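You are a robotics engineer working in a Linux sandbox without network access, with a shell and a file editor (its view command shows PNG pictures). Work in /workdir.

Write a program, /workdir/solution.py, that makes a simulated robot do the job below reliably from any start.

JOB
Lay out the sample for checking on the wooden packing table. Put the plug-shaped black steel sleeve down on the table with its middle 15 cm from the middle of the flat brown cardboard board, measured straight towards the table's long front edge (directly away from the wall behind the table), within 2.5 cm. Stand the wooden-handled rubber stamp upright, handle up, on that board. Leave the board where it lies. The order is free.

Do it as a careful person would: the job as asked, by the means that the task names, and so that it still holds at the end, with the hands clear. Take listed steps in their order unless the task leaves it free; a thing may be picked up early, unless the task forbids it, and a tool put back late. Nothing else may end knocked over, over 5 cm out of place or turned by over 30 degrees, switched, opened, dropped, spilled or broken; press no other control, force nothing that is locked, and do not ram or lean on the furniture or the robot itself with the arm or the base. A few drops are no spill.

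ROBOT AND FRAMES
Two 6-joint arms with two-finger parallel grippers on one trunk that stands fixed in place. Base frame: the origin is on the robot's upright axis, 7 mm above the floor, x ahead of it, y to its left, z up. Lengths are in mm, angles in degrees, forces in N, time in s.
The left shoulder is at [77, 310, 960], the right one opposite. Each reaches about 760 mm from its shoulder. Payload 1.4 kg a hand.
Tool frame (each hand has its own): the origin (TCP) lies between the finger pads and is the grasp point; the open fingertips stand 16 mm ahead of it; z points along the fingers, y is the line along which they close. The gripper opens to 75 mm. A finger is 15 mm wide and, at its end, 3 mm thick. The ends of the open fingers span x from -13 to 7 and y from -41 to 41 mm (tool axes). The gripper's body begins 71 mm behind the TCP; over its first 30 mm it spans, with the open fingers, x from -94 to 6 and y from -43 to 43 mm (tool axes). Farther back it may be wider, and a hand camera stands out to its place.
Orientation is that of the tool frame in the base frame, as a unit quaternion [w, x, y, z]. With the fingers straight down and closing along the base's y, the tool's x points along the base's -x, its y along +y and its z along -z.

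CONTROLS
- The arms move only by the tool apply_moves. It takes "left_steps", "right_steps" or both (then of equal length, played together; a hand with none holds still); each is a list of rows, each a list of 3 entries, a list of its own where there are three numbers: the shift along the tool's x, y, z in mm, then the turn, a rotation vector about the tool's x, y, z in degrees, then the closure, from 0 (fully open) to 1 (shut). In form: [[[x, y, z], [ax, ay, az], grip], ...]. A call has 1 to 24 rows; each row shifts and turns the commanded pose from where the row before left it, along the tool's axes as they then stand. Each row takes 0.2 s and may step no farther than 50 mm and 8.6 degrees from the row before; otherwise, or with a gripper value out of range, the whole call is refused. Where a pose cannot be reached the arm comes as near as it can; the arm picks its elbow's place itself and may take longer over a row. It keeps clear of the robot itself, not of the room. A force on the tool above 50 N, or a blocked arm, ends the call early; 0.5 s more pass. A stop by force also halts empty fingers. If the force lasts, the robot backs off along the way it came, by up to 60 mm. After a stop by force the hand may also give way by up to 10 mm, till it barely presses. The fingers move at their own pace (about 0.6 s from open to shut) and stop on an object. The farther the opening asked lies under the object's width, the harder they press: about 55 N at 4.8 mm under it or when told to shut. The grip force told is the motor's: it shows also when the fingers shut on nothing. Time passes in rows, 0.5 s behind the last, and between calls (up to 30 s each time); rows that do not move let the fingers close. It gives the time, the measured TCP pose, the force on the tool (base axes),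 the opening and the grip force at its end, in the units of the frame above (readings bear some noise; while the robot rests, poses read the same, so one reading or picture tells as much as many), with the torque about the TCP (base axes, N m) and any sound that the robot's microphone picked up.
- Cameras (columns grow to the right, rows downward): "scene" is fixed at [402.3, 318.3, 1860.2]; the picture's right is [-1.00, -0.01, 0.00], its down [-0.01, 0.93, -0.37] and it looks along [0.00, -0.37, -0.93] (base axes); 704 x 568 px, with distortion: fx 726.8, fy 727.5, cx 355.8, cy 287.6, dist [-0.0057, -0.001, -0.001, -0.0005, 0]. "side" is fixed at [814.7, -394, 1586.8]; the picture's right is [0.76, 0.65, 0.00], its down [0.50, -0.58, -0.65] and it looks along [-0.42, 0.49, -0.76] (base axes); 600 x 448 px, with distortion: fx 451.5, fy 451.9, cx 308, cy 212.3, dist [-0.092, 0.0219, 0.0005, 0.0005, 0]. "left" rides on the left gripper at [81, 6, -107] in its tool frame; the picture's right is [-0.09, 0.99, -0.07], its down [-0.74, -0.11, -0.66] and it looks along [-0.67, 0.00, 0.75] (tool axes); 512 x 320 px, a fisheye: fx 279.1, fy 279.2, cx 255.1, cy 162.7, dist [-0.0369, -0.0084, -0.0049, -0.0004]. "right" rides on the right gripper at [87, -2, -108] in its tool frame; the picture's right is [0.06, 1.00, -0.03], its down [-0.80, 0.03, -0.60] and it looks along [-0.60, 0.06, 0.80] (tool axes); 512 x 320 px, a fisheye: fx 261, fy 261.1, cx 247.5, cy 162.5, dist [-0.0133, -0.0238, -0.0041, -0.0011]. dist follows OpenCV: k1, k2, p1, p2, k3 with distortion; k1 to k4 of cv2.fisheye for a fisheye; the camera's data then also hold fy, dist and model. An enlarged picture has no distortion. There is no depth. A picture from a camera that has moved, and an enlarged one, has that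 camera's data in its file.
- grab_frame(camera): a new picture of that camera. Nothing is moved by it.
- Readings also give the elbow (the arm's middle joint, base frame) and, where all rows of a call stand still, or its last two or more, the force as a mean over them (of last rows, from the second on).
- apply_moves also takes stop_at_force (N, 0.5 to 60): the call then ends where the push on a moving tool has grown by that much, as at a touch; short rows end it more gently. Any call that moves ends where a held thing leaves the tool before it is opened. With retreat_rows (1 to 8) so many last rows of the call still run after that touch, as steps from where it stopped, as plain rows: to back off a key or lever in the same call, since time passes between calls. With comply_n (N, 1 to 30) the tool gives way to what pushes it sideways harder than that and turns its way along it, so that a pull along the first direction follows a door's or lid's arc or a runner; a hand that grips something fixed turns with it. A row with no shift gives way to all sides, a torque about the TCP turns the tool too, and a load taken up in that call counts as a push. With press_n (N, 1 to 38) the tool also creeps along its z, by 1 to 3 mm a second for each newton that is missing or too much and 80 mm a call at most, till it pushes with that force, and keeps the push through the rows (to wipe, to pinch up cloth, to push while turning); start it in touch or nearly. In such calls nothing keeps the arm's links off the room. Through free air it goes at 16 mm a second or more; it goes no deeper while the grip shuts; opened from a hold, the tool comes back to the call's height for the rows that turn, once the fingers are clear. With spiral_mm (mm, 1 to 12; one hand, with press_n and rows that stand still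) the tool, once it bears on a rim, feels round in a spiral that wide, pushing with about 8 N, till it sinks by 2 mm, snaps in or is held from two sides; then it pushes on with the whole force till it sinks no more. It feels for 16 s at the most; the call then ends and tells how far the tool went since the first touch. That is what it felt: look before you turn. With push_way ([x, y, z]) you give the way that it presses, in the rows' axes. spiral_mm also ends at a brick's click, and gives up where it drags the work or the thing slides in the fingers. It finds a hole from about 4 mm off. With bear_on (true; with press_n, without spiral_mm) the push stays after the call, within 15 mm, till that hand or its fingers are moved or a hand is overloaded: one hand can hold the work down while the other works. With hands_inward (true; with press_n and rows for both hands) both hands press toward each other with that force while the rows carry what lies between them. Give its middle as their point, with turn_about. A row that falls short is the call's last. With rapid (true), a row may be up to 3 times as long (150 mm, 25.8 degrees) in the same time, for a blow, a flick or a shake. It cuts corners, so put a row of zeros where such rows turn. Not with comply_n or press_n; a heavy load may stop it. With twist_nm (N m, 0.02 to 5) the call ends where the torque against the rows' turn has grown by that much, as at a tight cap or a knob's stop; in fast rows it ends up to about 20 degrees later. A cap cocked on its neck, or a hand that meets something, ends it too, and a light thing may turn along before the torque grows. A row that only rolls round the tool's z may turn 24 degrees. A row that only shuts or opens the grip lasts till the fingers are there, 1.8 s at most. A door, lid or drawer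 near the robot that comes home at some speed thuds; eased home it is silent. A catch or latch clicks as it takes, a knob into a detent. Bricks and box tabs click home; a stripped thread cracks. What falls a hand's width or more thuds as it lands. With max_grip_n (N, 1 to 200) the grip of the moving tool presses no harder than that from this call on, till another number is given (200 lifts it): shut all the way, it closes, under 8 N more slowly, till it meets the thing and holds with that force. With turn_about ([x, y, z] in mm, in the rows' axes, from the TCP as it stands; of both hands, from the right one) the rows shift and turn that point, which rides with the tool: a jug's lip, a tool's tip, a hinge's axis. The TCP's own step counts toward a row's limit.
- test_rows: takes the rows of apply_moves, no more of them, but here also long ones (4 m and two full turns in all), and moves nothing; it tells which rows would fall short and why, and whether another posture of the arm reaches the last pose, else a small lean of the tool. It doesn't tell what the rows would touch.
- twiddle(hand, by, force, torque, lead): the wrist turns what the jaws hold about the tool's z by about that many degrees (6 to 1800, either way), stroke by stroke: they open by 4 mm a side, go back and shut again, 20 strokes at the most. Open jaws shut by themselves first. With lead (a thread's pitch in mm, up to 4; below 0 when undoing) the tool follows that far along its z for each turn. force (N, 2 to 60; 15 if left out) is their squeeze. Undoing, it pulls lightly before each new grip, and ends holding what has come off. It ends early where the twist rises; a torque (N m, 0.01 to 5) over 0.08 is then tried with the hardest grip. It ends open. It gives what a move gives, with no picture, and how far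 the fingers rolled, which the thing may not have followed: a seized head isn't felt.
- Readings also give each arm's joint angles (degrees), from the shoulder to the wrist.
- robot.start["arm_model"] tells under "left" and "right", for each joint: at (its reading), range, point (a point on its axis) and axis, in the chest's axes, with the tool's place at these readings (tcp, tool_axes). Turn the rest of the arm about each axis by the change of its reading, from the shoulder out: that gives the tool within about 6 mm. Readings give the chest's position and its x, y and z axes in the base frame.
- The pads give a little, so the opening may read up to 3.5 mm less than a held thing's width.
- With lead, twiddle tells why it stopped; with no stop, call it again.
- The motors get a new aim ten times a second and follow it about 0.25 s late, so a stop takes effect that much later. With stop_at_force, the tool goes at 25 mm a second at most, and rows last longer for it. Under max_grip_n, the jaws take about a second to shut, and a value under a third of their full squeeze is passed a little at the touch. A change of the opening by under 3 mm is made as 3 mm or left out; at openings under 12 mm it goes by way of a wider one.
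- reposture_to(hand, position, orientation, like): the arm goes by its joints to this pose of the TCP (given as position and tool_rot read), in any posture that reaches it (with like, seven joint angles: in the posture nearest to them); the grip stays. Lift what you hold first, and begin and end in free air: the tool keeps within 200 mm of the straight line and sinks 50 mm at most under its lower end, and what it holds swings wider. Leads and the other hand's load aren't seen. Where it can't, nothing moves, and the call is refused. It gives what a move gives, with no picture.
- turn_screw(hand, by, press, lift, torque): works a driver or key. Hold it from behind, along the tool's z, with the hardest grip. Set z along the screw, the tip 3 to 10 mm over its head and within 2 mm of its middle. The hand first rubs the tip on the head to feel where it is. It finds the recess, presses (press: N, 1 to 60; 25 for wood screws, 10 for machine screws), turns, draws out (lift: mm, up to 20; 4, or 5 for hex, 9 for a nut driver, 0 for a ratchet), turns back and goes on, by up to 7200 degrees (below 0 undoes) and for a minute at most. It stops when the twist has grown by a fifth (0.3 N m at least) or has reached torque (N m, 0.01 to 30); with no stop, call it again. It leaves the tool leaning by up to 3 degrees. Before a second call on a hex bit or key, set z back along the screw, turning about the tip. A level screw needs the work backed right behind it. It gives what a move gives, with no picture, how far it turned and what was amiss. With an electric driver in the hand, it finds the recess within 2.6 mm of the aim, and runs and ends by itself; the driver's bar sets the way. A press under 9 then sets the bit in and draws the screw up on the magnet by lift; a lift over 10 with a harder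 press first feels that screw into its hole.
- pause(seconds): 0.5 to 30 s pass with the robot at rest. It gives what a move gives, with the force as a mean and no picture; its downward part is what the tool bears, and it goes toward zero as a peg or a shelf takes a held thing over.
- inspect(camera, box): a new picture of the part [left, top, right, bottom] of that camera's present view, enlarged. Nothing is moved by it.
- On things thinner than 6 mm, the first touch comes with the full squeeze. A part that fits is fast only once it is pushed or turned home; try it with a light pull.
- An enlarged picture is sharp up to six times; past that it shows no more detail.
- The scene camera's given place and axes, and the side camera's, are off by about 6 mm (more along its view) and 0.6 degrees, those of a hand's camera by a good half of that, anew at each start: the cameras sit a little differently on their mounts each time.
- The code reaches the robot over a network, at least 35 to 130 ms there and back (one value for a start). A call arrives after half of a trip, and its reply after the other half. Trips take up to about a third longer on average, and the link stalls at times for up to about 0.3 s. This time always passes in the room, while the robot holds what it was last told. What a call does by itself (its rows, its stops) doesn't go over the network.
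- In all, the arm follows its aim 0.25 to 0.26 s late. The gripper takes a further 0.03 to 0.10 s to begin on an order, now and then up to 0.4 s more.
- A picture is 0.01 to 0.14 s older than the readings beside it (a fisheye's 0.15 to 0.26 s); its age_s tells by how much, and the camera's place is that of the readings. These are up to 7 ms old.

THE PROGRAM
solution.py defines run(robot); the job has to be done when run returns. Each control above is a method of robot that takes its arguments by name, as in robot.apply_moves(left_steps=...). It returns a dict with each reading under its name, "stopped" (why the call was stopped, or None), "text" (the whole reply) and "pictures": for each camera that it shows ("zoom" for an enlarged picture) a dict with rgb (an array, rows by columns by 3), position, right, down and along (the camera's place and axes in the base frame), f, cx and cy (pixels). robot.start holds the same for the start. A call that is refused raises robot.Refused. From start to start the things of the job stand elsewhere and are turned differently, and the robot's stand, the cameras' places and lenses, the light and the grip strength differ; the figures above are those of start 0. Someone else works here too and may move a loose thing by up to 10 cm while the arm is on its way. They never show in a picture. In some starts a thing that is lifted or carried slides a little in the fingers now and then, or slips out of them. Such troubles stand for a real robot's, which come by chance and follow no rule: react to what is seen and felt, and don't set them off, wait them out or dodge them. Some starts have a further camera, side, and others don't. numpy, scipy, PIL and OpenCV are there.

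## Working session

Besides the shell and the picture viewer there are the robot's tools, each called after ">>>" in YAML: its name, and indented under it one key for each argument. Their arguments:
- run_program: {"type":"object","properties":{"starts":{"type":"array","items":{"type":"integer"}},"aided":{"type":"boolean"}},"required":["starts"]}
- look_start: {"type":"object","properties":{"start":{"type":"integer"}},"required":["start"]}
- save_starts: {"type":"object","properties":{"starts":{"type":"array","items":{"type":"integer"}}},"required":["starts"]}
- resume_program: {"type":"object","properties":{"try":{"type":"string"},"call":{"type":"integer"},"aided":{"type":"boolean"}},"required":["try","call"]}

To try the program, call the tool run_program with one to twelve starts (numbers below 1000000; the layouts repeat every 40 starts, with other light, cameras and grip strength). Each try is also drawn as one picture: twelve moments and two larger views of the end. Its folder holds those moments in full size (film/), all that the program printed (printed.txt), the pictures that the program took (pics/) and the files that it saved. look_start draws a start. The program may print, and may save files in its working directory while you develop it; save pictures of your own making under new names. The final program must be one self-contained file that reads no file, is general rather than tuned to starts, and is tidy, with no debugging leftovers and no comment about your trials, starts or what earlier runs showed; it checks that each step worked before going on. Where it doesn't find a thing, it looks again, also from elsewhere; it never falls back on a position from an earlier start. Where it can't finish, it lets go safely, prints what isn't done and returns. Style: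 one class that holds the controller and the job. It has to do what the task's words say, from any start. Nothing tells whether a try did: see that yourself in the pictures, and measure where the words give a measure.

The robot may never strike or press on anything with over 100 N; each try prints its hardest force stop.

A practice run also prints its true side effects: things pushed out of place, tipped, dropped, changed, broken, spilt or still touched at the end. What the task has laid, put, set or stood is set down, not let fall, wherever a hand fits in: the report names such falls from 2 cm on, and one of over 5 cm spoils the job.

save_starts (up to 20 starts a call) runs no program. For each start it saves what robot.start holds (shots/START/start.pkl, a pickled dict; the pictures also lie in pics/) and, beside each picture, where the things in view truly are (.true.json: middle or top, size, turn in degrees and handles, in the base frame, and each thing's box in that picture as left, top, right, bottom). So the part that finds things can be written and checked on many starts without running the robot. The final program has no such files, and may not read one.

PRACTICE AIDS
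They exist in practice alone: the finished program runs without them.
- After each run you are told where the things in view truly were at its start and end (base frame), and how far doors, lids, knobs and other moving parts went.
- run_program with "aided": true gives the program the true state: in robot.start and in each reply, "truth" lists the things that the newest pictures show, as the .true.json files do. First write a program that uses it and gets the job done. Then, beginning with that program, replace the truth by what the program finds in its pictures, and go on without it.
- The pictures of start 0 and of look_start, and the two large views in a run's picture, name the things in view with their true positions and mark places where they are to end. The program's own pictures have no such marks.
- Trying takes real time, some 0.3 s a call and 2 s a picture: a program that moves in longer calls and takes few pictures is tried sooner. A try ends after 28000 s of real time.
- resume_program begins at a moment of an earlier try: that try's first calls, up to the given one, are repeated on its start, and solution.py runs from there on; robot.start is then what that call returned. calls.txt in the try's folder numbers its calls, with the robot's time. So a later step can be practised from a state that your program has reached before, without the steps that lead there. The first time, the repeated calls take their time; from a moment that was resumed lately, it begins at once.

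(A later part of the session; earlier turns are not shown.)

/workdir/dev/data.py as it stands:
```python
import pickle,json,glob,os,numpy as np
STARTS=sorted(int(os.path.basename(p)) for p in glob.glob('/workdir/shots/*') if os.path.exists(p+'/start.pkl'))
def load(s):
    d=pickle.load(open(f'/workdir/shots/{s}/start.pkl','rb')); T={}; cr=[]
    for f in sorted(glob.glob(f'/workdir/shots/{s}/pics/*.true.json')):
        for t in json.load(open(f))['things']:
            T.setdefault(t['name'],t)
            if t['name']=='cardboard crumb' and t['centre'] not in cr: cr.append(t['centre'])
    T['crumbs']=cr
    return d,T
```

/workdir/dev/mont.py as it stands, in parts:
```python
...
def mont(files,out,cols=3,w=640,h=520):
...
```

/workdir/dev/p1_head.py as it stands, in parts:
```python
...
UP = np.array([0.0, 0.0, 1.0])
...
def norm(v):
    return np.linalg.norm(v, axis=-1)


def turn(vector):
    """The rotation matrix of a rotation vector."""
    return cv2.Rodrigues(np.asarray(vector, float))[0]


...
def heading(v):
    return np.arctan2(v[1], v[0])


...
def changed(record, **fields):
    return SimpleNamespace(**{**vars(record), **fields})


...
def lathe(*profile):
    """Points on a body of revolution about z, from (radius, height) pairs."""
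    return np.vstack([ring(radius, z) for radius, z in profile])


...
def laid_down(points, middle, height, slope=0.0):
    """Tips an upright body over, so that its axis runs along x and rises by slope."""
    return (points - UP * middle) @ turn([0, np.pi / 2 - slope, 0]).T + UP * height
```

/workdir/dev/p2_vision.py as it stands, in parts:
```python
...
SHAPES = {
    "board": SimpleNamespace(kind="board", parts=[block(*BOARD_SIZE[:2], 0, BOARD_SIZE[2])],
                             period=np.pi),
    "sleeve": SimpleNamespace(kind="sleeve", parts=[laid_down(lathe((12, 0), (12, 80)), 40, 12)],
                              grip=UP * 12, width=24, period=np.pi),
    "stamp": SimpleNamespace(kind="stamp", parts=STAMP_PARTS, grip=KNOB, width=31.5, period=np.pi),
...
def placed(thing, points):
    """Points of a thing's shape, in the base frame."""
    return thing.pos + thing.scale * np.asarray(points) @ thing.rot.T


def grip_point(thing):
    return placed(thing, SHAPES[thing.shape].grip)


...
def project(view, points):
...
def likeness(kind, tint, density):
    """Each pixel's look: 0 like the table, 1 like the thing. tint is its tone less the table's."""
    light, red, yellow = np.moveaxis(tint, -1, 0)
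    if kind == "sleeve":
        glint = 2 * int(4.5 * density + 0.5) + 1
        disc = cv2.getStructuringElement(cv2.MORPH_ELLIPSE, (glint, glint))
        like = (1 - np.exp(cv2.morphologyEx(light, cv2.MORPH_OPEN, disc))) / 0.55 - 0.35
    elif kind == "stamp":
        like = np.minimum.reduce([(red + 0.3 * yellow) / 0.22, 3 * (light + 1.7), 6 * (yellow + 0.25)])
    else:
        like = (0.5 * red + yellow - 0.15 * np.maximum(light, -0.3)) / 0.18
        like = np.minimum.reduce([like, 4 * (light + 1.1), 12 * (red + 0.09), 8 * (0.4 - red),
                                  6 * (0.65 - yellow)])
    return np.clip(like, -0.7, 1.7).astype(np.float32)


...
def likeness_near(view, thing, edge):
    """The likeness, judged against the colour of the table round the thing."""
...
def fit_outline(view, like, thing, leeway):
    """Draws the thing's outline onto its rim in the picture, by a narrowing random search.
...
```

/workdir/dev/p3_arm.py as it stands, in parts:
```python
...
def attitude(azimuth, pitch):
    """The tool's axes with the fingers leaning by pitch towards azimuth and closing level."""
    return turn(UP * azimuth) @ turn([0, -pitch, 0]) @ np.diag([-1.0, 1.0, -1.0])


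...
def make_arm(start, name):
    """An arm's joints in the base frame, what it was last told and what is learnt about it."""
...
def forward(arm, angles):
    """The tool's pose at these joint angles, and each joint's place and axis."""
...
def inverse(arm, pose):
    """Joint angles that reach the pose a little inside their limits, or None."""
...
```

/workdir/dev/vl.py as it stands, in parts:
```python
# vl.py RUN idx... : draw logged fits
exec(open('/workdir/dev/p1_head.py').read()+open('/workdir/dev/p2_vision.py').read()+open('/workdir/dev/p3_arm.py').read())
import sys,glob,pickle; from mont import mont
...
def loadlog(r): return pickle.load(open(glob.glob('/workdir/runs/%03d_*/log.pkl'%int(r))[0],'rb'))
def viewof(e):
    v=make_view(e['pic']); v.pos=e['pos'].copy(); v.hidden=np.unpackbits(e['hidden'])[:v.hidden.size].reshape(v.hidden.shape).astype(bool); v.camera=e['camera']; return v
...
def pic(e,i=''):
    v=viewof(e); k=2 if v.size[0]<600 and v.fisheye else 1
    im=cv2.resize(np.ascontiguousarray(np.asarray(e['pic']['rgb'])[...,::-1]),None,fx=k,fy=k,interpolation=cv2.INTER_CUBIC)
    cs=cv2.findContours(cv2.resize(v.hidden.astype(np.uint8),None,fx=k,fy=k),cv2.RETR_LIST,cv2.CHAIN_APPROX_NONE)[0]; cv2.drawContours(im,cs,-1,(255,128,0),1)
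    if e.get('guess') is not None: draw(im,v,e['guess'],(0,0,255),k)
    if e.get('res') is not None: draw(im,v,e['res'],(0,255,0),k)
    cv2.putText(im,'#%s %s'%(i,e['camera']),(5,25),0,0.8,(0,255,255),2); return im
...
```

```bash
cd /workdir; grep -v '^ examine' runs/006_start0/printed.txt | sed 's/  */ /g; s/\[ /[/g; s/<module>\///; s/ lens.*//' | cut -c1-175 | head -150
```

```text
 mv 1.0 l park 2 aim [272.7 447.8 1052.8] lag [0.2 0.3 -3.8] F [-0.1, 0.5, -2.9] gap 74.9
 mv 4.1 l park/swing 13 aim [235.1 300. 1085. ] lag [-0.7 -0.1 0.2] F [0.8, 1.7, 3.5] gap 74.9
 mv 5.1 r park 2 aim [280.6 -176.6 1054.7] lag [-0.3 0.2 -3.6] F [2.9, 0.8, 0.8] gap 74.9
 mv 8.1 r park/swing 12 aim [234.9 -300. 1085. ] lag [-0.3 -0.4 0.4] F [0.4, -2.0, -0.1] gap 74.9
 rescale 1.042 z 844.3
SURVEY z 844 out -174.0 (845.0, -173.0)
 board [685.3 -50. 844.3] yaw 96 s 0.954 m 0.58 ([695.0, -50.0, 847.0], 97.0, [145.0, 73.0, 5.0], 0)
 stamp [416.9 -163.5 844.3] yaw 66 s 0.957 m 0.85 ([427.0, -167.0, 882.0], 67.0, [60.0, 31.0, 76.0], 0)
 sleeve [375. 151.8 844.3] yaw 11 s 0.953 m 0.76 ([382.0, 149.0, 856.0], -168.0, [77.0, 23.0, 23.0], 0)
PLAN stamp ('right', array([56. , 20.9, 21.8, 0. ]), 'short 0 nudge 0 cost 56') 0.6s
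 mv 12.5 r approach/swing 9 aim [333.6 -195.3 1000.3] lag [-0.3 -2.1 2.7] F [-1.8, -0.4, 0.1] gap 74.9
 sight #5 stamp exp [416.9 -163.5 844.3] -> [409.2 -175.3 829. ] m0.94 rot [-0.4 4.7 1.4] tool [-29.1 -7.8 139.3] true ([427.0, -167.0], 845.0, 0)
 rescale 1.020 z 824.3
PLAN stamp ('right', array([54. , 19.6, 21. , 0. ]), 'short 0 nudge 0 cost 54') 0.6s
 mv 14.8 r grasp 5 aim [374.8 -188.8 914.9] lag [0. 3.1 0.8] F [0.9, 0.2, 1.4] gap 74.9
 sight #6 stamp exp [412.9 -174. 824.3] -> [428. -172.5 821.4] m0.83 rot [0.4 -1.3 -0.2] tool [-6.3 -7. 67. ] true ([427.0, -167.0], 845.0, 0)
 mv 15.8 r grasp 2 aim [409.1 -180.5 896.2] lag [-5.3 -0.9 -5.3] F [-3.7, 0.1, 1.3] gap 74.9
 sight #7 stamp exp [428. -172.5 821.4] -> [432. -171.6 822.4] m0.83 rot [0. -0.5 0.1] tool [-12.8 -1.1 31.3] true ([427.0, -167.0], 845.0, 0)
 mv 17.3 r grasp/correct 4 aim [439.2 -171.1 886.1] lag [-3.7 -1. -4.5] F [-2.6, -0.8, 0.3] gap 74.9
 sight #8 stamp exp [432. -171.6 822.4] -> [432.9 -171.5 825. ] m0.87 rot [-0.6 3.1 0.4] tool [-4.8 -0. 1.3] true ([427.0, -167.0], 845.0, 0)
 mv 18.9 r grasp 4 aim [439.2 -171.1 886.1] lag [-1.7 0.5 -2.6] F [-1.5, -0.1, 0.8] gap 33.0
 mv 20.1 r grasp 2 aim [439.2 -171.1 886.1] lag [-1.6 0.1 -2.6] F [-2.1, -0.1, 1.2] gap 29.1
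 mv 21.4 r carry 4 aim [437.6 -171. 911.5] lag [-3.5 -1.2 -8.7] F [-1.2, -0.1, -3.1] gap 29.1
 sight #9 stamp exp [428.8 -172.6 844.3] -> [426. -174.2 843.8] m0.81 rot [0.3 -3. 0.9] tool [2. 0.3 -4.3] true ([424.0, -168.0], 863.0, 1)
 !! right hand out of reach, approached as far as the arm can: row 22 (row 22: the arm is stretched; short by 11.0 mm and 0.0 degrees)
 mv 26.5 r carry 22 aim [704.9 -63.1 912.5] lag [0. 0. 0.] F [-1.5, -1.2, 0.5] gap 29.1
Trouble: the right arm fell short
 mv 27.3 r let_go/set_down 1 aim [704.9 -63.1 908.5] lag [1.2 1.1 0.9] F [-0.9, -0.7, 0.1] gap 29.1
 mv 28.1 r let_go/set_down 1 aim [704.9 -63.1 904.5] lag [1. 0.8 10.7] F [0.3, 0.4, 0.4] gap 29.1
 mv 28.9 r let_go/set_down 1 aim [704.9 -63.1 900.5] lag [3.6 1.8 -0.9] F [10.0, 2.7, -1.2] gap 29.1
 mv 29.6 r let_go/set_down 1 aim [704.9 -63.1 896.5] lag [4. 2.4 1.8] F [6.6, 1.5, 1.4] gap 29.1
 mv 30.4 r let_go/set_down 1 aim [704.9 -63.1 892.5] lag [4.3 2.5 5.4] F [-1.7, -0.7, 2.1] gap 29.1
 mv 31.3 r let_go/set_down 1 aim [704.9 -63.1 888.5] lag [5.2 2.4 9.2] F [-6.3, -1.1, 2.2] gap 29.1
 mv 32.1 r let_go/set_down 1 aim [704.9 -63.1 884.5] lag [5.3 3.1 12.7] F [-3.1, -2.4, 3.0] gap 29.1
 mv 32.8 r let_go/set_down 1 aim [704.9 -63.1 880.5] lag [6.1 3.4 17.2] F [10.2, 3.9, 4.0] gap 29.1
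 mv 33.8 r let_go/set_down 1 aim [711. -59.7 892.7] lag [2.6 2. 5.5] F [12.0, 3.8, 2.5] gap 29.1
 mv 35.9 r let_go/set_down 4 aim [711. -59.7 892.7] lag [0.6 2.6 5. ] F [-7.7, -2.4, -0.9] gap 37.1
 mv 37.1 r let_go/set_down 3 aim [711. -59.7 892.7] lag [-0.7 2.8 -2.5] F [-5.7, -2.9, -1.2] gap 60.8
 mv 38.8 r let_go/set_down 6 aim [668.1 -75.5 935.3] lag [1. 2.7 -10.2] F [9.0, 4.6, 0.8] gap 60.8
 mv 39.6 r park 1 aim [668.1 -75.5 950.3] lag [-0.6 3.3 -15.2] F [-5.5, -2.1, -3.6] gap 60.8
 mv 46.0 r park/swing 26 aim [234.9 -300. 1085. ] lag [6. -2. -0.5] F [1.6, 1.9, 1.6] gap 73.0
SURVEY z 824 out -174.0 (845.0, -173.0)
 stamp [713.8 -56.7 824.3] yaw 66 s 0.976 m 0.83 ([716.0, -48.0, 887.0], 67.0, [60.0, 31.0, 76.0], 0)
 sleeve [374.4 148.6 824.3] yaw 11 s 0.972 m 0.79 ([382.0, 149.0, 856.0], -168.0, [77.0, 23.0, 23.0], 0)
 board [697.1 -49.3 824.3] yaw 97 s 0.973 m 0.71 ([696.0, -49.0, 847.0], 97.0, [145.0, 73.0, 5.0], 0)
PLAN stamp ('right', array([60. , 20.4, 21.5, 0. ]), 'short 0 nudge 0 cost 68') 0.3s
 mv 54.5 r approach/swing 26 aim [624. -94.5 953.8] lag [-0.4 1.2 1.6] F [-9.5, -3.3, -2.2] gap 73.0
 sight #16 stamp exp [729.5 -55.3 825. ] -> [702.5 -55.2 830.7] m0.87 rot [0.2 3.7 2.2] tool [-28.2 5.5 108. ] true ([716.0, -48.0], 849.0, 0)
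 rescale 0.993 z 831.8
PLAN stamp ('right', array([60. , 20.7, 21.8, 0. ]), 'short 0 nudge 0 cost 68') 0.3s
 mv 56.2 r grasp 4 aim [659.4 -73.1 917. ] lag [1.5 3.9 -1. ] F [0.1, -0.6, 0.3] gap 73.0
 sight #17 stamp exp [701.1 -55.8 831.8] -> [716.9 -51.3 824.7] m0.84 rot [-0.4 -0.7 -1.3] tool [-3.5 -5. 69.2] true ([716.0, -48.0], 849.0, 0)
 mv 57.7 r grasp 3 aim [696.4 -60. 896.5] lag [1.2 4.3 6.2] F [-14.3, -5.4, -0.5] gap 73.0
 sight #18 stamp exp [716.9 -51.3 824.7] -> [719. -52.8 831.4] m0.86 rot [-0.3 2.5 0.9] tool [-2.5 -6.7 28.9] true ([716.0, -48.0], 849.0, 0)
 mv 58.9 r grasp/correct 3 aim [722.5 -57. 882.9] lag [-0.4 8.3 6.2] F [-12.7, -4.6, 0.6] gap 73.0
 sight #19 stamp exp [719. -52.8 831.4] -> [713.7 -59.9 835.9] m0.90 rot [0. 0.4 -0.5] tool [-2.4 -9.2 -8.2] true ([716.0, -48.0], 849.0, 0)
 mv 60.0 r grasp/correct 2 aim [719.3 -68. 887.2] lag [-4.3 6.5 -19.2] F [10.5, 3.8, -2.0] gap 73.0
 sight #20 stamp exp [713.7 -59.9 835.9] -> [717.7 -58.9 836.6] m0.85 rot [0.2 -1.2 2.2] tool [-28.1 0.1 -7.9] true ([716.0, -48.0], 849.0, 0)
 mv 61.3 r grasp/correct 2 aim [725.8 -65.3 904.3] lag [1. 8. 6.4] F [6.6, 3.4, 0.6] gap 73.0
 sight #21 stamp exp [717.7 -58.9 836.6] -> [706.9 -61.4 829.8] m0.83 rot [0.1 -0.6 -1.3] tool [26.5 2.1 -3.7] true ([716.0, -48.0], 849.0, 0)
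 mv 62.5 r grasp/correct 3 aim [709.2 -69.6 881.2] lag [-0.6 7.3 -8. ] F [11.7, 4.3, -1.2] gap 73.0
 mv 64.7 r grasp 4 aim [709.2 -69.6 881.2] lag [-2.4 7. -12.3] F [-3.0, -1.1, -1.8] gap 31.7
 mv 66.0 r grasp 2 aim [709.2 -69.6 881.2] lag [-1.9 6.3 -11.8] F [2.7, 0.0, -0.8] gap 0.0
Trouble: the grip on the stamp isn't good
 mv 67.4 r let_go 3 aim [709.2 -69.6 881.2] lag [-2. 6.5 -11.7] F [4.7, 2.8, -1.2] gap 55.7
 mv 68.7 r let_go 4 aim [676.8 -81.8 901.2] lag [-1.4 6.7 -8.3] F [10.9, 4.2, 0.1] gap 55.7
 mv 70.1 r park 4 aim [676.8 -81.8 961.2] lag [-0.5 6.5 -13.4] F [-5.0, -1.6, -3.2] gap 55.7
 mv 77.0 r park/swing 26 aim [234.9 -300. 1085. ] lag [6.7 -1.1 -1.2] F [-0.5, -0.9, -2.5] gap 73.6
SURVEY z 832 out -174.0 (845.0, -173.0)
 stamp [720.4 -51.5 831.8] yaw 77 s 0.969 m 0.85 ([725.0, -45.0, 887.0], 78.0, [60.0, 31.0, 76.0], 0)
 sleeve [374.6 149.8 831.8] yaw 11 s 0.965 m 0.79 ([382.0, 149.0, 856.0], -168.0, [77.0, 23.0, 23.0], 0)
 board [699.9 -50.8 831.8] yaw 97 s 0.966 m 0.67 ([697.0, -47.0, 847.0], 97.0, [145.0, 73.0, 5.0], 0)
PLAN stamp ('right', array([62. , 20.6, 21.3, 0. ]), 'short 0 nudge 0 cost 74') 0.4s
 mv 84.5 r approach/swing 24 aim [610.4 -98.6 958.2] lag [-1.1 0.4 2.1] F [-10.9, -3.6, -4.3] gap 73.6
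 sight #28 stamp exp [715.8 -58.9 829.8] -> [711.7 -51.8 826.9] m0.87 rot [-0. 4.4 1.5] tool [-41.8 4.5 131.5] true ([725.0, -45.0], 849.0, 0)
 rescale 1.006 z 826.0
PLAN stamp ('right', array([62. , 20.4, 21.1, 0. ]), 'short 0 nudge 0 cost 74') 0.3s
 mv 86.5 r grasp 5 aim [671.2 -68.4 909.8] lag [2.3 3.4 13.3] F [1.1, -0.4, 1.8] gap 73.6
 sight #29 stamp exp [713. -51.2 826. ] -> [725.2 -49.4 820.1] m0.88 rot [0.1 -1.8 0.5] tool [13.1 -5.4 69.7] true ([725.0, -45.0], 849.0, 0)
 mv 87.5 r grasp 2 aim [703.8 -58.3 891.4] lag [2.1 5. 5.7] F [-13.0, -4.2, -0.4] gap 73.6
 sight #30 stamp exp [725.2 -49.4 820.1] -> [730.6 -50.2 828.6] m0.89 rot [-0.5 2.3 0.3] tool [-5.5 -7.4 29.9] true ([725.0, -45.0], 849.0, 0)
 mv 89.0 r grasp/correct 4 aim [732.8 -55. 880.9] lag [1.2 8.3 7.6] F [-12.6, -4.6, 0.2] gap 73.6
 sight #31 stamp exp [730.6 -50.2 828.6] -> [723. -59. 837.5] m0.88 rot [0.2 -0.5 -0.5] tool [-3.2 -8.7 -13.2] true ([725.0, -45.0], 849.0, 0)
 mv 90.0 r grasp/correct 2 aim [725.5 -67.2 887.9] lag [0.1 6.9 -10.1] F [16.9, 6.3, -1.2] gap 73.6
 sight #32 stamp exp [723. -59. 837.5] -> [726.8 -57.6 835.8] m0.90 rot [0.3 -0.4 3.3] tool [-18.6 0.9 -3.2] true ([725.0, -45.0], 849.0, 0)
 mv 91.0 r grasp/correct 2 aim [729.9 -64.5 903.9] lag [2.8 7. 13.8] F [-2.8, -0.8, 0.8] gap 73.6
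 sight #33 stamp exp [726.8 -57.6 835.8] -> [722. -56.3 841.4] m0.88 rot [-0.1 0.6 -3.2] tool [17.1 3.4 2.9] true ([725.0, -45.0], 849.0, 0)
 mv 92.3 r grasp/correct 2 aim [723.2 -63.5 889.4] lag [-1.3 4.5 -12.3] F [15.1, 5.1, -1.6] gap 73.6
 mv 94.4 r grasp 4 aim [723.2 -63.5 889.4] lag [-0.6 4.5 -9.7] F [0.5, 0.5, -2.1] gap 32.6
 mv 95.6 r grasp 2 aim [723.2 -63.5 889.4] lag [-1. 4.9 -9.6] F [2.8, 0.7, 0.7] gap 28.8
 mv 96.8 r carry 3 aim [722.2 -58.6 907.8] lag [0. 1.9 -11.8] F [13.6, 5.1, -1.5] gap 28.8
 sight #34 stamp exp [722.1 -55.2 857.6] -> [727.7 -52.7 852.2] m0.86 rot [0.2 -0.5 1.4] tool [-19.2 0.3 1.8] true ([727.0, -46.0], 864.0, 1)
 mv 98.1 r carry 2 aim [695.3 -59.9 913.9] lag [-0.6 3.2 -11.1] F [-4.4, -0.8, -0.6] gap 28.8
 sight #35 stamp exp [700.1 -52.8 859. ] -> [699.6 -53.5 858.9] m0.94 rot [-0.2 0.1 2.4] tool [-19. 0.1 1.4] true ([694.0, -49.0], 876.0, 0)
 mv 99.0 r carry/correct 1 aim [696.3 -62.3 916. ] lag [-2.1 5.1 -13.5] F [0.9, -0.4, -1.5] gap 28.8
 mv 99.7 r set_down 1 aim [696.3 -62.3 912. ] lag [-1.9 4.4 -9.3] F [4.0, 2.2, -0.6] gap 28.8
 mv 100.5 r set_down 1 aim [696.3 -62.3 908. ] lag [-1.5 4.9 -7.1] F [5.9, 2.0, 1.0] gap 28.8
 mv 101.3 r set_down 1 aim [696.3 -62.3 904. ] lag [-2.3 4.2 -6.8] F [-4.9, -1.7, -0.4] gap 28.8
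 mv 102.1 r set_down 1 aim [696.3 -62.3 900. ] lag [-0.4 4.6 -0.6] F [3.7, 0.6, 1.4] gap 28.8
 mv 102.8 r set_down 1 aim [696.3 -62.3 896. ] lag [-0.8 4.4 1. ] F [-0.3, 0.7, 1.8] gap 28.8
 mv 103.6 r set_down 1 aim [696.3 -62.3 892. ] lag [0.5 4.7 6.6] F [-3.7, -1.6, 2.0] gap 28.8
 mv 104.3 r set_down 1 aim [696.3 -62.3 888. ] lag [0.1 5. 7.1] F [-1.4, 0.0, 1.2] gap 28.8
 mv 105.1 r set_down 1 aim [696.3 -62.3 884. ] lag [0.3 4.9 7.7] F [0.2, 1.0, 2.3] gap 28.8
 mv 105.8 r set_down 1 aim [696.3 -62.3 880. ] lag [0.1 5.2 7. ] F [-3.8, -1.8, 1.6] gap 28.8
 mv 106.6 r set_down 1 aim [696.3 -62.3 876. ] lag [0.5 4.4 7.6] F [-4.5, -1.5, 2.2] gap 28.8
 mv 107.4 r set_down 1 aim [696.3 -62.3 872. ] lag [0.5 4.9 7.7] F [0.1, 0.0, 1.0] gap 28.8
 mv 108.3 r set_down 1 aim [696.3 -62.3 868. ] lag [0.4 5.1 6.8] F [0.8, 0.3, 2.5] gap 28.8
 mv 109.0 r set_down 1 aim [696.3 -62.3 864. ] lag [1.2 5.8 10.4] F [0.6, 0.2, 2.5] gap 28.8
 mv 109.8 r set_down 1 aim [696.3 -62.3 860. ] lag [2.6 6.6 14.3] F [-6.1, -2.8, 3.3] gap 28.8
 mv 110.5 r set_down 1 aim [696.3 -62.3 856. ] lag [2.9 6.5 18.4] F [-3.4, -1.5, 3.9] gap 28.8
 mv 111.3 r set_down 1 aim [699.2 -55.8 869.4] lag [0.1 2.9 7. ] F [5.1, 0.7, 0.0] gap 28.8
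 mv 113.4 r set_down 4 aim [699.2 -55.8 869.4] lag [0.8 3.2 6.8] F [-4.1, -1.3, 0.3] gap 36.8
 mv 114.8 r set_down 3 aim [699.2 -55.8 869.4] lag [0.7 3.5 6.8] F [-4.1, -1.5, 1.3] gap 60.8
 mv 116.5 r set_down 6 aim [653.6 -74.1 906.2] lag [2.2 4. -7.8] F [6.5, 2.4, -0.9] gap 60.8
 mv 117.7 r park 3 aim [653.6 -74.1 951.2] lag [0.9 3.8 -10.5] F [-1.4, 0.0, -2.7] gap 60.8
 mv 124.0 r park/swing 26 aim [234.9 -300. 1085. ] lag [5.8 -2.7 -1.3] F [-0.5, -1.0, -1.9] gap 73.0
SURVEY z 826 out -174.0 (845.0, -173.0)
 board [693. -52.7 826. ] yaw 97 s 0.971 m 0.62 ([697.0, -46.0, 847.0], 97.0, [145.0, 73.0, 5.0], 0)
 stamp [695.5 -53.3 826. ] yaw 77 s 0.975 m 0.80 ([699.0, -45.0, 887.0], 79.0, [60.0, 31.0, 76.0], 0)
 sleeve [374.4 148.9 826. ] yaw 11 s 0.971 m 0.79 ([382.0, 149.0, 856.0], -168.0, [77.0, 23.0, 23.0], 0)
PLAN sleeve ('right', array([26. , 11.1, 25.6, 0. ]), 'short 0 nudge 0 cost 26') 0.2s
 mv 132.5 r approach/swing 29 aim [286.7 129. 950.1] lag [-3.9 -4.7 0.6] F [-2.6, -7.4, -2.9] gap 73.0
 sight #40 sleeve exp [374.2 146.1 841.4] -> [410.6 128.5 807.8] m0.66 rot [0.8 -3.9 2.8] tool [-61.7 -23. 170.4] true ([382.0, 149.0], 845.0, 0)
 rescale 1.022 z 803.2
PLAN sleeve ('right', array([22. , 11.1, 24.5, 0. ]), 'short 0 nudge 0 cost 22') 0.2s
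 mv 134.7 r grasp 7 aim [395.2 124. 873.6] lag [-4.5 -0.2 4.2] F [-0.1, 2.9, 0.5] gap 73.0
 sight #41 sleeve exp [416. 129.1 803.2] -> [407. 135.9 821.3] m0.62 rot [0.8 1. -3.8] tool [0.2 7.6 48.1] true ([382.0, 149.0], 845.0, 0)
 mv 135.5 r grasp 1 aim [396.1 133.8 866.8] lag [-1.8 0.9 3.2] F [-7.7, -10.5, -2.2] gap 57.9
 sight #42 sleeve exp [407. 135.9 821.3] -> [412.5 136. 813.9] m0.60 rot [1.9 -8.6 3.1] tool [2.6 -2.8 47. ] true ([382.0, 149.0], 845.0, 0)
 mv 137.2 r grasp/correct 5 aim [412. 134.2 829.9] lag [-12.7 2.7 27.4] F [0.0, 5.3, 9.6] gap 57.9
 sight #43 sleeve exp [412.5 136. 813.9] -> [410.1 133.4 823.1] m0.52 rot [-2.3 5.2 -1.5] tool [1. -6.1 23.8] true ([382.0, 149.0], 845.0, 0)
 mv 138.0 r grasp/correct 1 aim [418.8 130.4 832.5] lag [-20. 5.6 26.3] F [-13.3, -9.6, 4.9] gap 57.9
 sight #44 sleeve exp [410.1 133.4 823.1] -> [394.9 130.5 834.6] m0.67 rot [-1.6 7.8 -1.2] tool [9. -4.5 9.7] true ([382.0, 149.0], 845.0, 0)
 mv 139.1 r grasp/correct 2 aim [405.2 125. 844.1] lag [-1.8 12. 12.2] F [2.5, 5.2, 2.3] gap 57.9
 sight #45 sleeve exp [394.9 130.5 834.6] -> [399.2 131.9 830.9] m0.65 rot [0.6 0.5 -0. ] tool [9.8 -4.7 10.3] true ([382.0, 149.0], 845.0, 0)
 mv 139.9 r grasp/correct 1 aim [401.4 121.9 840.3] lag [1.9 14.7 15.8] F [4.5, 7.5, 5.0] gap 57.9
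 mv 141.9 r grasp 4 aim [401.4 121.9 840.3] lag [2. 9. 14.1] F [-0.2, 1.0, 1.6] gap 25.6
 mv 143.1 r grasp 2 aim [401.4 121.9 840.3] lag [2.1 8.6 14.1] F [-1.5, -2.1, 1.6] gap 22.7
 mv 144.8 r carry 6 aim [394.1 118.8 882.4] lag [-5.8 -5.6 -20.2] F [5.0, 6.2, -2.7] gap 22.7
 sight #46 sleeve exp [383.1 111.1 838.9] -> [380.4 109. 841.6] m0.77 rot [-0.9 0.8 0.3] tool [9.9 -1.5 5.8] true ([369.0, 126.0], 846.0, 6)
 !! right hand out of reach, approached as far as the arm can: row 20 (row 20: the arm can't take that pose from this posture; short by 7.0 mm and 0.0 degrees)
 mv 149.5 r carry 20 aim [573.5 -77.1 873.1] lag [0. 0. 0.] F [-6.6, -2.7, -0.4] gap 22.7
Trouble: the right arm fell short
 mv 150.4 r let_go/set_down 1 aim [573.5 -77.1 869.1] lag [0.8 -0.1 -4.4] F [8.6, 3.0, -2.1] gap 22.7
 mv 151.2 r let_go/set_down 1 aim [573.5 -77.1 865.1] lag [3. 0.7 -1.7] F [10.5, 4.5, 1.5] gap 22.7
 mv 151.9 r let_go/set_down 1 aim [573.5 -77.1 861.1] lag [4.2 1.4 1.8] F [6.8, 3.1, 2.8] gap 22.7
 mv 152.7 r let_go/set_down 1 aim [573.5 -77.1 857.1] lag [5.2 1.6 4.6] F [7.2, 3.4, 0.7] gap 22.7
 mv 153.5 r let_go/set_down 1 aim [573.5 -77.1 853.1] lag [8.4 2.9 7.5] F [8.1, 3.8, 2.3] gap 22.7
 mv 154.4 r let_go/set_down 1 aim [573.5 -77.1 849.1] lag [8.8 3.3 10.8] F [6.9, 3.4, 3.8] gap 22.7
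 mv 155.1 r let_go/set_down 1 aim [573.5 -77.1 845.1] lag [9. 3.4 14.7] F [7.6, 2.8, 4.3] gap 22.7
```

```bash
cd /workdir/dev; cat >> vl.py <<'EOF'
def crop(e,i=''):
    im=pic(e,i); v=viewof(e); t=e.get('res') or e['guess']; k=2 if v.fisheye else 1
    P=project(v,placed(t,np.vstack(SHAPES[t.shape].parts)))*k; c=((P.min(0)+P.max(0))/2).astype(int); h=int(np.ptp(P,axis=0).max()*.6+40); c=np.clip(c,0,v.size*k)
    im=cv2.resize(np.pad(im,((h,h),(h,h),(0,0)))[c[1]:c[1]+2*h,c[0]:c[0]+2*h],(400,400)); cv2.putText(im,'%s m%.2f'%(i,t.match),(5,20),0,0.6,(0,255,255),2); return im
EOF
cat > vc.py <<'EOF'
from vl import *
ims=[]; C={}
for a in sys.argv[1:]:
    if ':' in a: r,a=a.split(':')
    if r not in C: C[r]=loadlog(r)
    ims.append(crop(C[r][int(a)],r+':'+a))
mont(ims,'/tmp/o.png',min(4,len(ims)),400,400)
EOF
python3 vc.py 6:40 41 42 43 44 45 46 16
```

```text
(no output)
```

View /tmp/o.png

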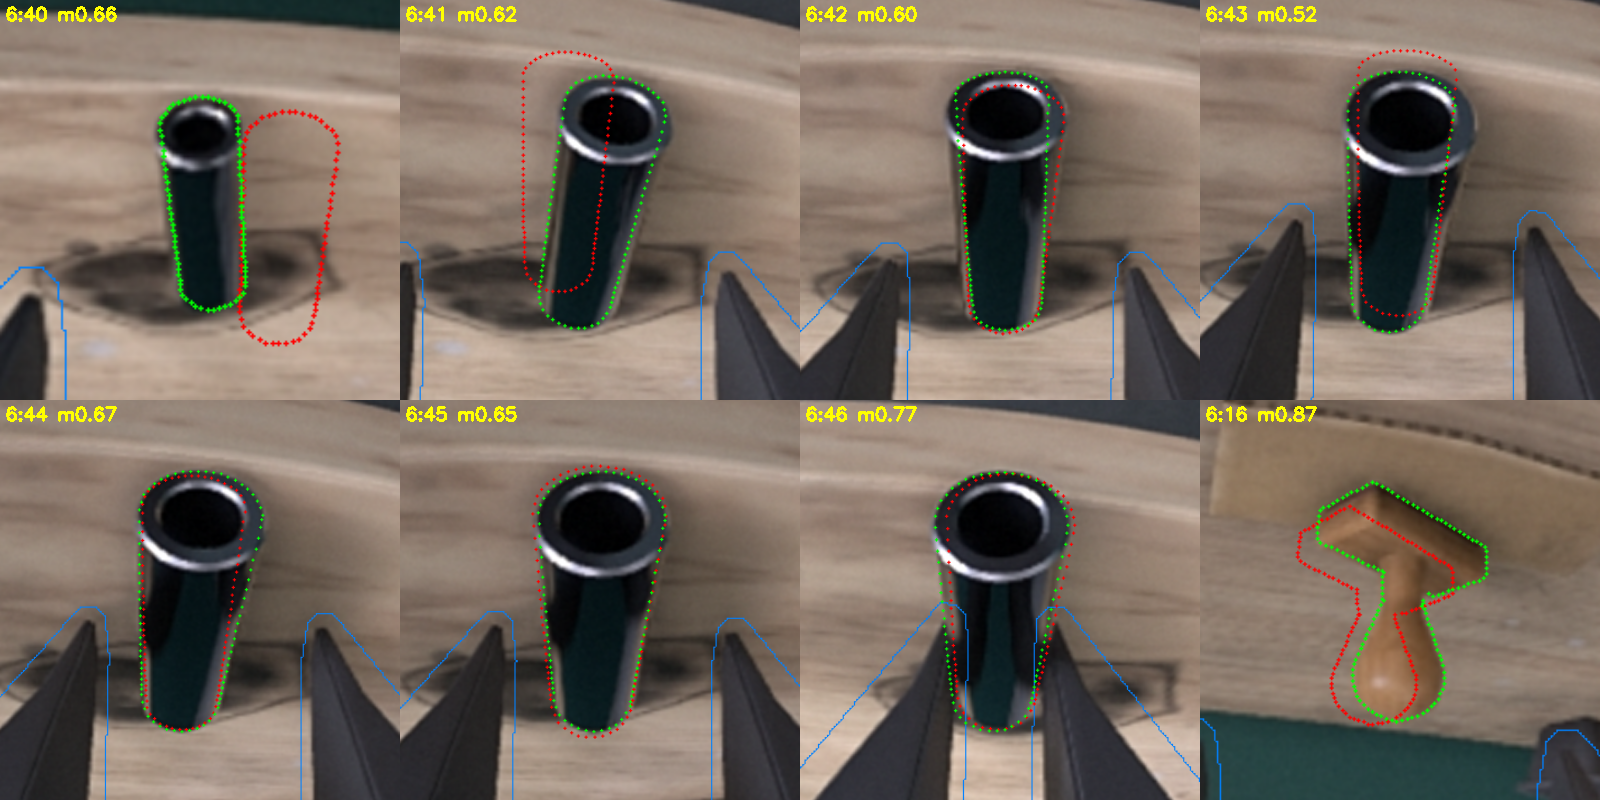

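```bash
cd /workdir/dev; cat > t13.py <<'EOF'
from vl import *
from data import *
d,T=load(0); arm=make_arm(d,'right'); print(np.degrees(arm.limits),np.degrees(arm.zero),arm.points,arm.tcp,sep='\n')
L=loadlog(6)
aims={18:[696.4,-60,896.5],19:[722.5,-57,882.9],20:[719.3,-68,887.2],21:[725.8,-65.3,904.3]}
for i,a in aims.items():
    r=L[i]['reading']; q=np.array(r['right_joint angles'])[arm.joints]; w=inverse(arm,(np.array(a),attitude(np.radians(20.7),np.radians(60))))
    print(i,q,w is not None and np.degrees(w),forward(arm,np.radians(q))[0][0]-r['right_position'],L[i]['pic'].get('age_s'))
for j3 in (0,5,10,15,20,25,30,40,50):
    p=forward(arm,np.radians([0,60,j3,0,90,0]))[1]; print(j3,norm(p[3]-p[1]).round(1),end='; ')
EOF
python3 t13.py
```

```text
[[-148.  -88.    2.  -88.    2. -118.]
 [ 173.  118.  175.   88.  178.  118.]]
[24.89  5.56 88.7  86.24 89.81 24.83]
[[  59.94 -300.01  919.  ]
 [  78.04 -291.62  959.9 ]
 [ 101.24 -280.82 1222.7 ]
 [ 326.96 -176.17 1264.3 ]
 [ 362.17 -159.77 1189.9 ]
 [ 326.06 -176.47 1155.  ]]
[ 280.86 -176.56 1024.4 ]
18 [20.9 58.7 54.   6.6 89.5 -0.3] [20.66 58.63 54.85  6.52 89.95 -0.02] [-0.18  0.33 -0.82] 0.253
19 [20.7 69.8 35.5 14.  89.4 -0.4] [20.03 69.66 36.49 13.85 89.41 -0.34] [-0.36  0.2  -0.8 ] 0.246
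20 [19.7 68.4 41.1 12.5 88.6 -0.9] [19.11 66.09 42.56 11.35 88.62 -0.8 ] [-0.04 -0.49 -0.79] 0.253
21 [19.7 70.4 29.6 18.8 88.4 -0.8] [19.16 69.88 31.18 18.94 88.65 -0.78] [ 0.06  0.26 -0.01] 0.237
0 512.6; 5 514.8; 10 516.0; 15 516.3; 20 515.5; 25 513.8; 30 511.1; 40 502.8; 50 490.7; 
```

```bash
cd /workdir; grep -v '^ examine\|park\|set_down 1 ' runs/006_start0/printed.txt | sed 's/  */ /g; s/\[ /[/g; s/<module>\///; s/ lens.*//; s/ F \[[^]]*\]//' | cut -c1-160 | awk '/mv 149.5/{f=1} f' | grep -v 'board\|stamp\|mv.*grasp' | head -40
cd dev; cat > t14.py <<'EOF'
from vl import *
import vl
L=loadlog(6)
I=[i for i,e in enumerate(L) if e.get('op')=='sight' and e['guess'].kind=='sleeve' and e['res']]
for rb in (12,11.3,10.7,10):
  vl.SHAPES['sleeve'].parts=[laid_down(lathe((r,a),(r,b)),40,12) for r,a,b in ((rb,0,80),(12,0,1.5),(12,78.5,80))][:1 if rb==12 else 3]
  out=[]
  for i in I:
    e=L[i]; v=viewof(e); g=changed(e['res'],scale=.963); g.pos=v.pos+(g.pos-v.pos)*.963/e['res'].scale; like=likeness_near(v,g,e['edge'])
    t=fit_outline(v,like,g,np.array([12,12,12,.07,.07,.1,0])); t=fit_outline(v,like,t,np.array([12,12,12,.07,.07,.1,0])); out.append('%.0f/%.0f/%.2f'%(grip_point(t)[2]-11.5,np.degrees(t.rot[2,0]),t.match))
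  print(rb,*out)
EOF
python3 t14.py
```

```text
 mv 149.5 r carry 20 aim [573.5 -77.1 873.1] lag [0. 0. 0.] gap 22.7
Trouble: the right arm fell short
 mv 158.0 r let_go/set_down 4 aim [582.5 -73.7 854.8] lag [3.2 0.7 7.1] gap 29.8
 mv 159.2 r let_go/set_down 3 aim [582.5 -73.7 854.8] lag [5.1 -0.9 8.2] gap 53.8
 mv 160.9 r let_go/set_down 6 aim [561.9 -83.2 916.9] lag [3.3 -1.2 -8.1] gap 53.8
SURVEY z 803 out -173.9 (845.0, -173.0)
 sleeve [575.4 -80.8 803.2] yaw 27 s 0.992 m 0.79 ([578.0, -67.0, 856.0], -152.0, [77.0, 23.0, 23.0], 20)
PLAN sleeve ('right', array([22. , 26.9, 24.5, -0. ]), 'short 0 nudge 0 cost 22') 0.1s
 mv 174.3 r approach/swing 20 aim [521.1 -134.4 939.9] lag [-1.9 -4.2 4.9] gap 74.9
 sight #51 sleeve exp [600.7 -94. 830.9] -> [606.4 -45.8 793.4] m0.77 rot [0.2 -0.9 -0.1] tool [-51.9 43.8 176.1] true ([578.0, -67.0], 841.0, 20)
 rescale 1.012 z 790.9
PLAN sleeve ('right', array([22. , 26.9, 23.9, -0. ]), 'short 0 nudge 0 cost 22') 0.1s
 !! right hand out of reach, approached as far as the arm can: row 6 (row 6: the arm can't take that pose from this posture; short by 8.0 mm and 0.0 degrees)
Trouble: the right arm fell short
 mv 177.4 r let_go 3 aim [578.5 -72.4 884.2] lag [0.2 0. 0.3] gap 74.9
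 mv 178.8 r let_go 4 aim [564. -79.9 920.7] lag [1.3 1.3 -10.7] gap 74.9
SURVEY z 791 out -173.9 (845.0, -173.0)
 sleeve [577.4 -85.4 790.9] yaw 27 s 1.004 m 0.78 ([578.0, -67.0, 856.0], -152.0, [77.0, 23.0, 23.0], 20)
PLAN sleeve ('right', array([22. , 26.9, 23.9, -0. ]), 'short 0 nudge 0 cost 22') 0.1s
 mv 191.6 r approach/swing 19 aim [523.2 -139. 927.7] lag [-3.3 -1. -0.9] gap 74.9
 sight #56 sleeve exp [602.7 -98.6 818.6] -> [613.2 -41.8 792.4] m0.81 rot [1.3 -1.1 0.7] tool [-70.2 46.8 161.5] true ([578.0, -67.0], 841.0, 20)
 rescale 0.998 z 792.8
PLAN sleeve ('right', array([22. , 26.9, 24. , -0. ]), 'short 0 nudge 0 cost 22') 0.1s
 !! right hand out of reach, approached as far as the arm can: row 6 (row 6: the arm can't take that pose from this posture; short by 21.0 mm and 0.0 degrees)
Trouble: the right arm fell short
 mv 194.7 r let_go 3 aim [573.6 -76.6 882.5] lag [0. 0. 0.1] gap 74.9
 mv 196.1 r let_go 4 aim [560. -83.5 919.5] lag [-1.5 -0.9 -12.3] gap 74.9
SURVEY z 793 out -173.9 (845.0, -173.0)
 sleeve [577.1 -84.7 792.8] yaw 27 s 1.002 m 0.78 ([578.0, -67.0, 856.0], -152.0, [77.0, 23.0, 23.0], 20)
PLAN sleeve ('right', array([22. , 26.8, 24. , -0. ]), 'short 0 nudge 0 cost 22') 0.1s
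 mv 208.7 r approach/swing 19 aim [522.9 -138.2 929.6] lag [-3.1 -2.4 -2.6] gap 74.9
 sight #61 sleeve exp [602.5 -98. 820.4] -> [609.1 -43.5 797.3] m0.78 rot [0.4 -0.6 1. ] tool [-67.5 47.1 156.3] true ([578.0, -67.0], 841.0, 20)
 rescale 0.995 z 798.3
PLAN sleeve ('right', array([22. , 26.8, 24.3, -0. ]), 'short 0 nudge 0 cost 22') 0.1s
 !! right hand out of reach, approached as far as the arm can: row 6 (row 6: the arm can't take that pose from this posture; short by 10.0 mm and 0.0 degrees)
Trouble: the right arm fell short
 mv 212.1 r let_go 3 aim [574.2 -73.3 881.8] lag [-0.1 0.1 0. ] gap 74.9
 mv 213.4 r let_go 4 aim [560.6 -80.5 918.7] lag [-2.2 0.8 -8.9] gap 74.9
SURVEY z 798 out -173.9 (845.0, -173.0)
 sleeve [576.2 -82.6 798.3] yaw 27 s 0.997 m 0.77 ([578.0, -67.0, 856.0], -152.0, [77.0, 23.0, 23.0], 20)
12 803/7/0.69 826/3/0.64 814/16/0.61 835/-1/0.67 837/-2/0.67 834/-2/0.65 844/-8/0.79 795/3/0.78 798/3/0.82 801/3/0.80 788/7/0.79
11.3 815/3/0.72 832/-1/0.63 821/10/0.65 837/-2/0.65 839/-3/0.63 835/-3/0.63 845/-6/0.66 794/4/0.80 800/2/0.78 801/3/0.76 794/5/0.79
10.7 817/3/0.69 833/-2/0.62 824/7/0.62 837/-2/0.59 839/-4/0.61 835/-3/0.62 845/-6/0.71 796/4/0.78 795/5/0.77 798/4/0.75 798/3/0.78
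10 818/1/0.69 834/-3/0.63 832/-1/0.72 836/-2/0.59 838/-3/0.60 835/-3/0.61 844/-7/0.77 798/2/0.77 799/4/0.75 802/2/0.77 799/3/0.78
```

```bash
cd /workdir/dev; python3 vl.py 6 51 40; cp /tmp/o.png /tmp/o1.png; cat > t15.py <<'EOF'
from vl import *
L=loadlog(6)
for i,e in enumerate(L):
    if e.get('op')=='sight' and e['res'] and i in (5,6,8,16,17,19,28,40,41,45,51,56):
        v=viewof(e); t=e['res']; q=e['truth']['steel sleeve' if t.kind=='sleeve' else 'rubber stamp']; c=placed(t,[0,0,12 if t.kind=='sleeve' else 39])
        a=c-v.pos; b=np.array(q['centre'])-v.pos
        print(i,t.kind,'dist seen %.0f true %.0f'%(norm(a)*.965/t.scale,norm(b)),'err',a*.965/t.scale-b,'yaw %.0f %.0f'%(np.degrees(heading(t.rot[:,0])),q['yaw']),np.array(e['reading']['right_joint angles']))
EOF
python3 t15.py
```

```text
5 stamp dist seen 289 true 288 err [-13.25  -7.44 -17.35] yaw 68 67 [ 20.5  -8.2   0.  107.6  56.4  89.8  -0.2]
6 stamp dist seen 199 true 196 err [  1.11  -6.22 -21.99] yaw 67 67 [ 19.9 -16.5   0.  148.8  -6.3  89.9   0.2]
8 stamp dist seen 139 true 132 err [  8.4   -4.61 -19.01] yaw 68 67 [ 18.7   3.9   0.  139.9 -16.9  89.5  -0.5]
16 stamp dist seen 250 true 257 err [-13.44  -8.31 -17.02] yaw 68 67 [20.  53.7  0.  38.3 48.1 89.3 -0.8]
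17 stamp dist seen 200 true 196 err [  2.07  -3.51 -24.38] yaw 67 67 [20.9 47.3  0.  71.3  1.4 89.3 -0.4]
19 stamp dist seen 129 true 133 err [  1.04 -11.75 -13.52] yaw 67 67 [20.7 69.8  0.  35.5 14.  89.4 -0.4]
28 stamp dist seen 278 true 282 err [-11.44  -7.13 -21.85] yaw 79 78 [20.  47.4  0.  48.6 44.  89.2 -1. ]
40 sleeve dist seen 315 true 276 err [ 26.35 -20.88 -35.48] yaw 14 -168 [ 64.8  41.    0.   55.3  68.7 108.6  50.1]
41 sleeve dist seen 173 true 151 err [ 20.83 -14.58 -19.76] yaw 10 -168 [ 53.6  59.    0.   39.7  63.6 104.1  36.7]
45 sleeve dist seen 137 true 124 err [ 14.43 -17.79 -11.12] yaw 11 -168 [ 53.   62.9   0.   37.2  60.2 103.3  38.8]
51 sleeve dist seen 310 true 260 err [ 22.86  17.08 -45.14] yaw 27 -152 [18.9 36.5  0.  65.  54.6 86.8 -6.9]
56 sleeve dist seen 303 true 250 err [ 27.21  19.03 -44.29] yaw 28 -152 [18.9 38.1  0.  66.  53.3 87.4 -7.1]
```

View /tmp/o1.png

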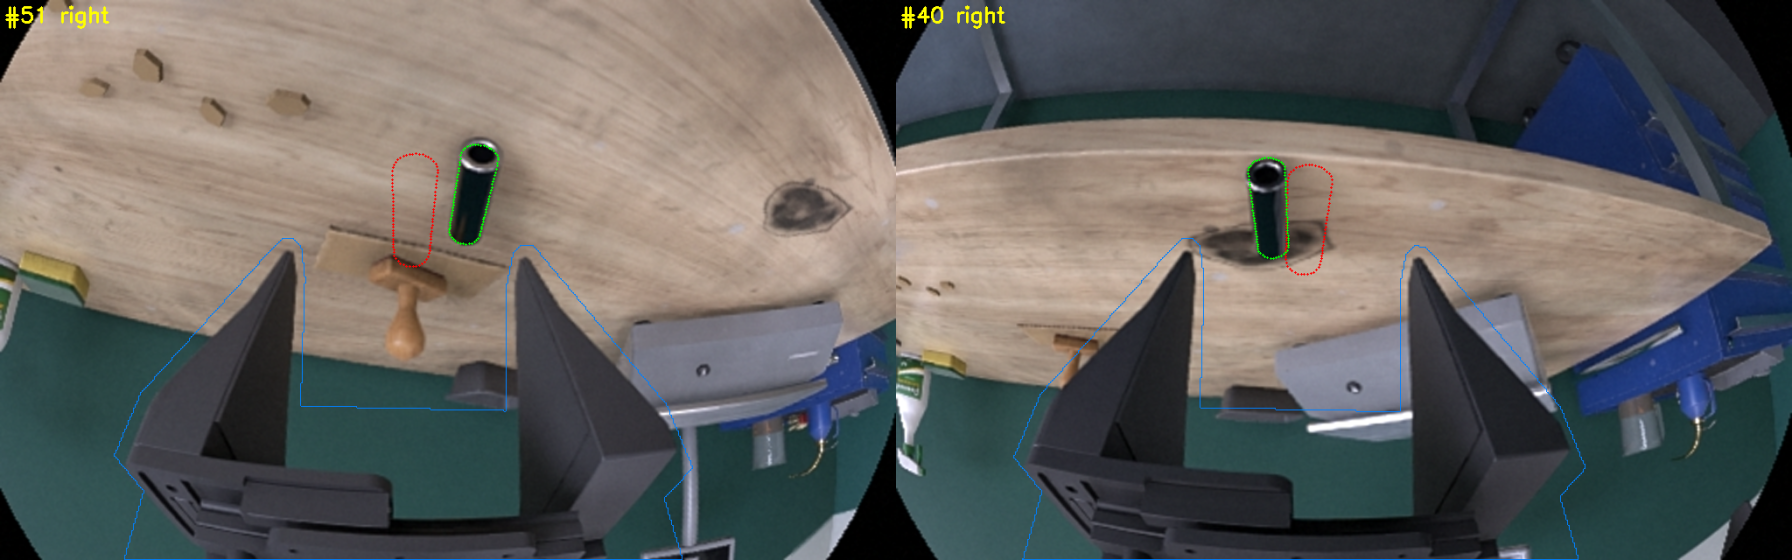

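```bash
cd /workdir/dev; python3 - <<'EOF'
s=open('p2_vision.py').read()
s=s.replace('''/ 0.55 - 0.35
''','''/ 0.55 - 0.35
        near = cv2.dilate(like, disc, iterations=2)
        like = np.minimum(near, np.maximum(like, -(red + yellow) / 0.3))
''')
open('p2_vision.py','w').write(s)
EOF
cat > t14.py <<'EOF'
from vl import *
import vl
L=loadlog(6)
I=[i for i,e in enumerate(L) if e.get('op')=='sight' and e['guess'].kind=='sleeve' and e['res']][:8]
ims=[]
for rb in (12,11.3,10.7,10):
  vl.SHAPES['sleeve'].parts=[laid_down(lathe((r,a),(r,b)),40,12) for r,a,b in ((rb,0,80),(12,0,1.5),(12,78.5,80))][:1 if rb==12 else 3]
  out=[]
  for i in I:
    e=L[i]; v=viewof(e); g=changed(e['res'],scale=.963); d=norm(e['truth']['steel sleeve']['centre']-v.pos); g.pos=g.pos+(grip_point(g)-v.pos)*(d/norm(grip_point(g)-v.pos)-1); g.rot=turn(UP*heading(g.rot[:,0])); like=likeness_near(v,g,e['edge'])
    t=fit_outline(v,like,g,np.array([12,12,12,.07,.07,.1,0])); out.append('%.0f/%.0f/%.2f'%(norm(grip_point(t)-v.pos)-d,np.degrees(t.rot[2,0]),t.match))
    if rb==10.7: ims.append(crop(dict(e,res=t,guess=None),i))
  print(rb,*out)
mont(ims,'/tmp/o.png',4,300,300)
EOF
python3 t14.py
```

```text
12 32/3/0.68 19/1/0.68 14/1/0.65 9/-1/0.70 8/-1/0.68 15/-1/0.68 8/-8/0.85 41/-1/0.76
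11.3 24/1/0.72 13/-1/0.66 9/-2/0.65 7/-2/0.70 6/-1/0.67 10/-2/0.70 8/-7/0.68 34/-3/0.75
10.7 19/1/0.74 11/-3/0.70 14/1/0.64 5/-3/0.67 4/-3/0.66 11/-3/0.71 7/-6/0.74 30/-3/0.75
10 19/0/0.75 16/-2/0.64 12/-0/0.77 8/-2/0.71 6/-2/0.66 11/-3/0.70 8/-7/0.82 13/-4/0.70
```

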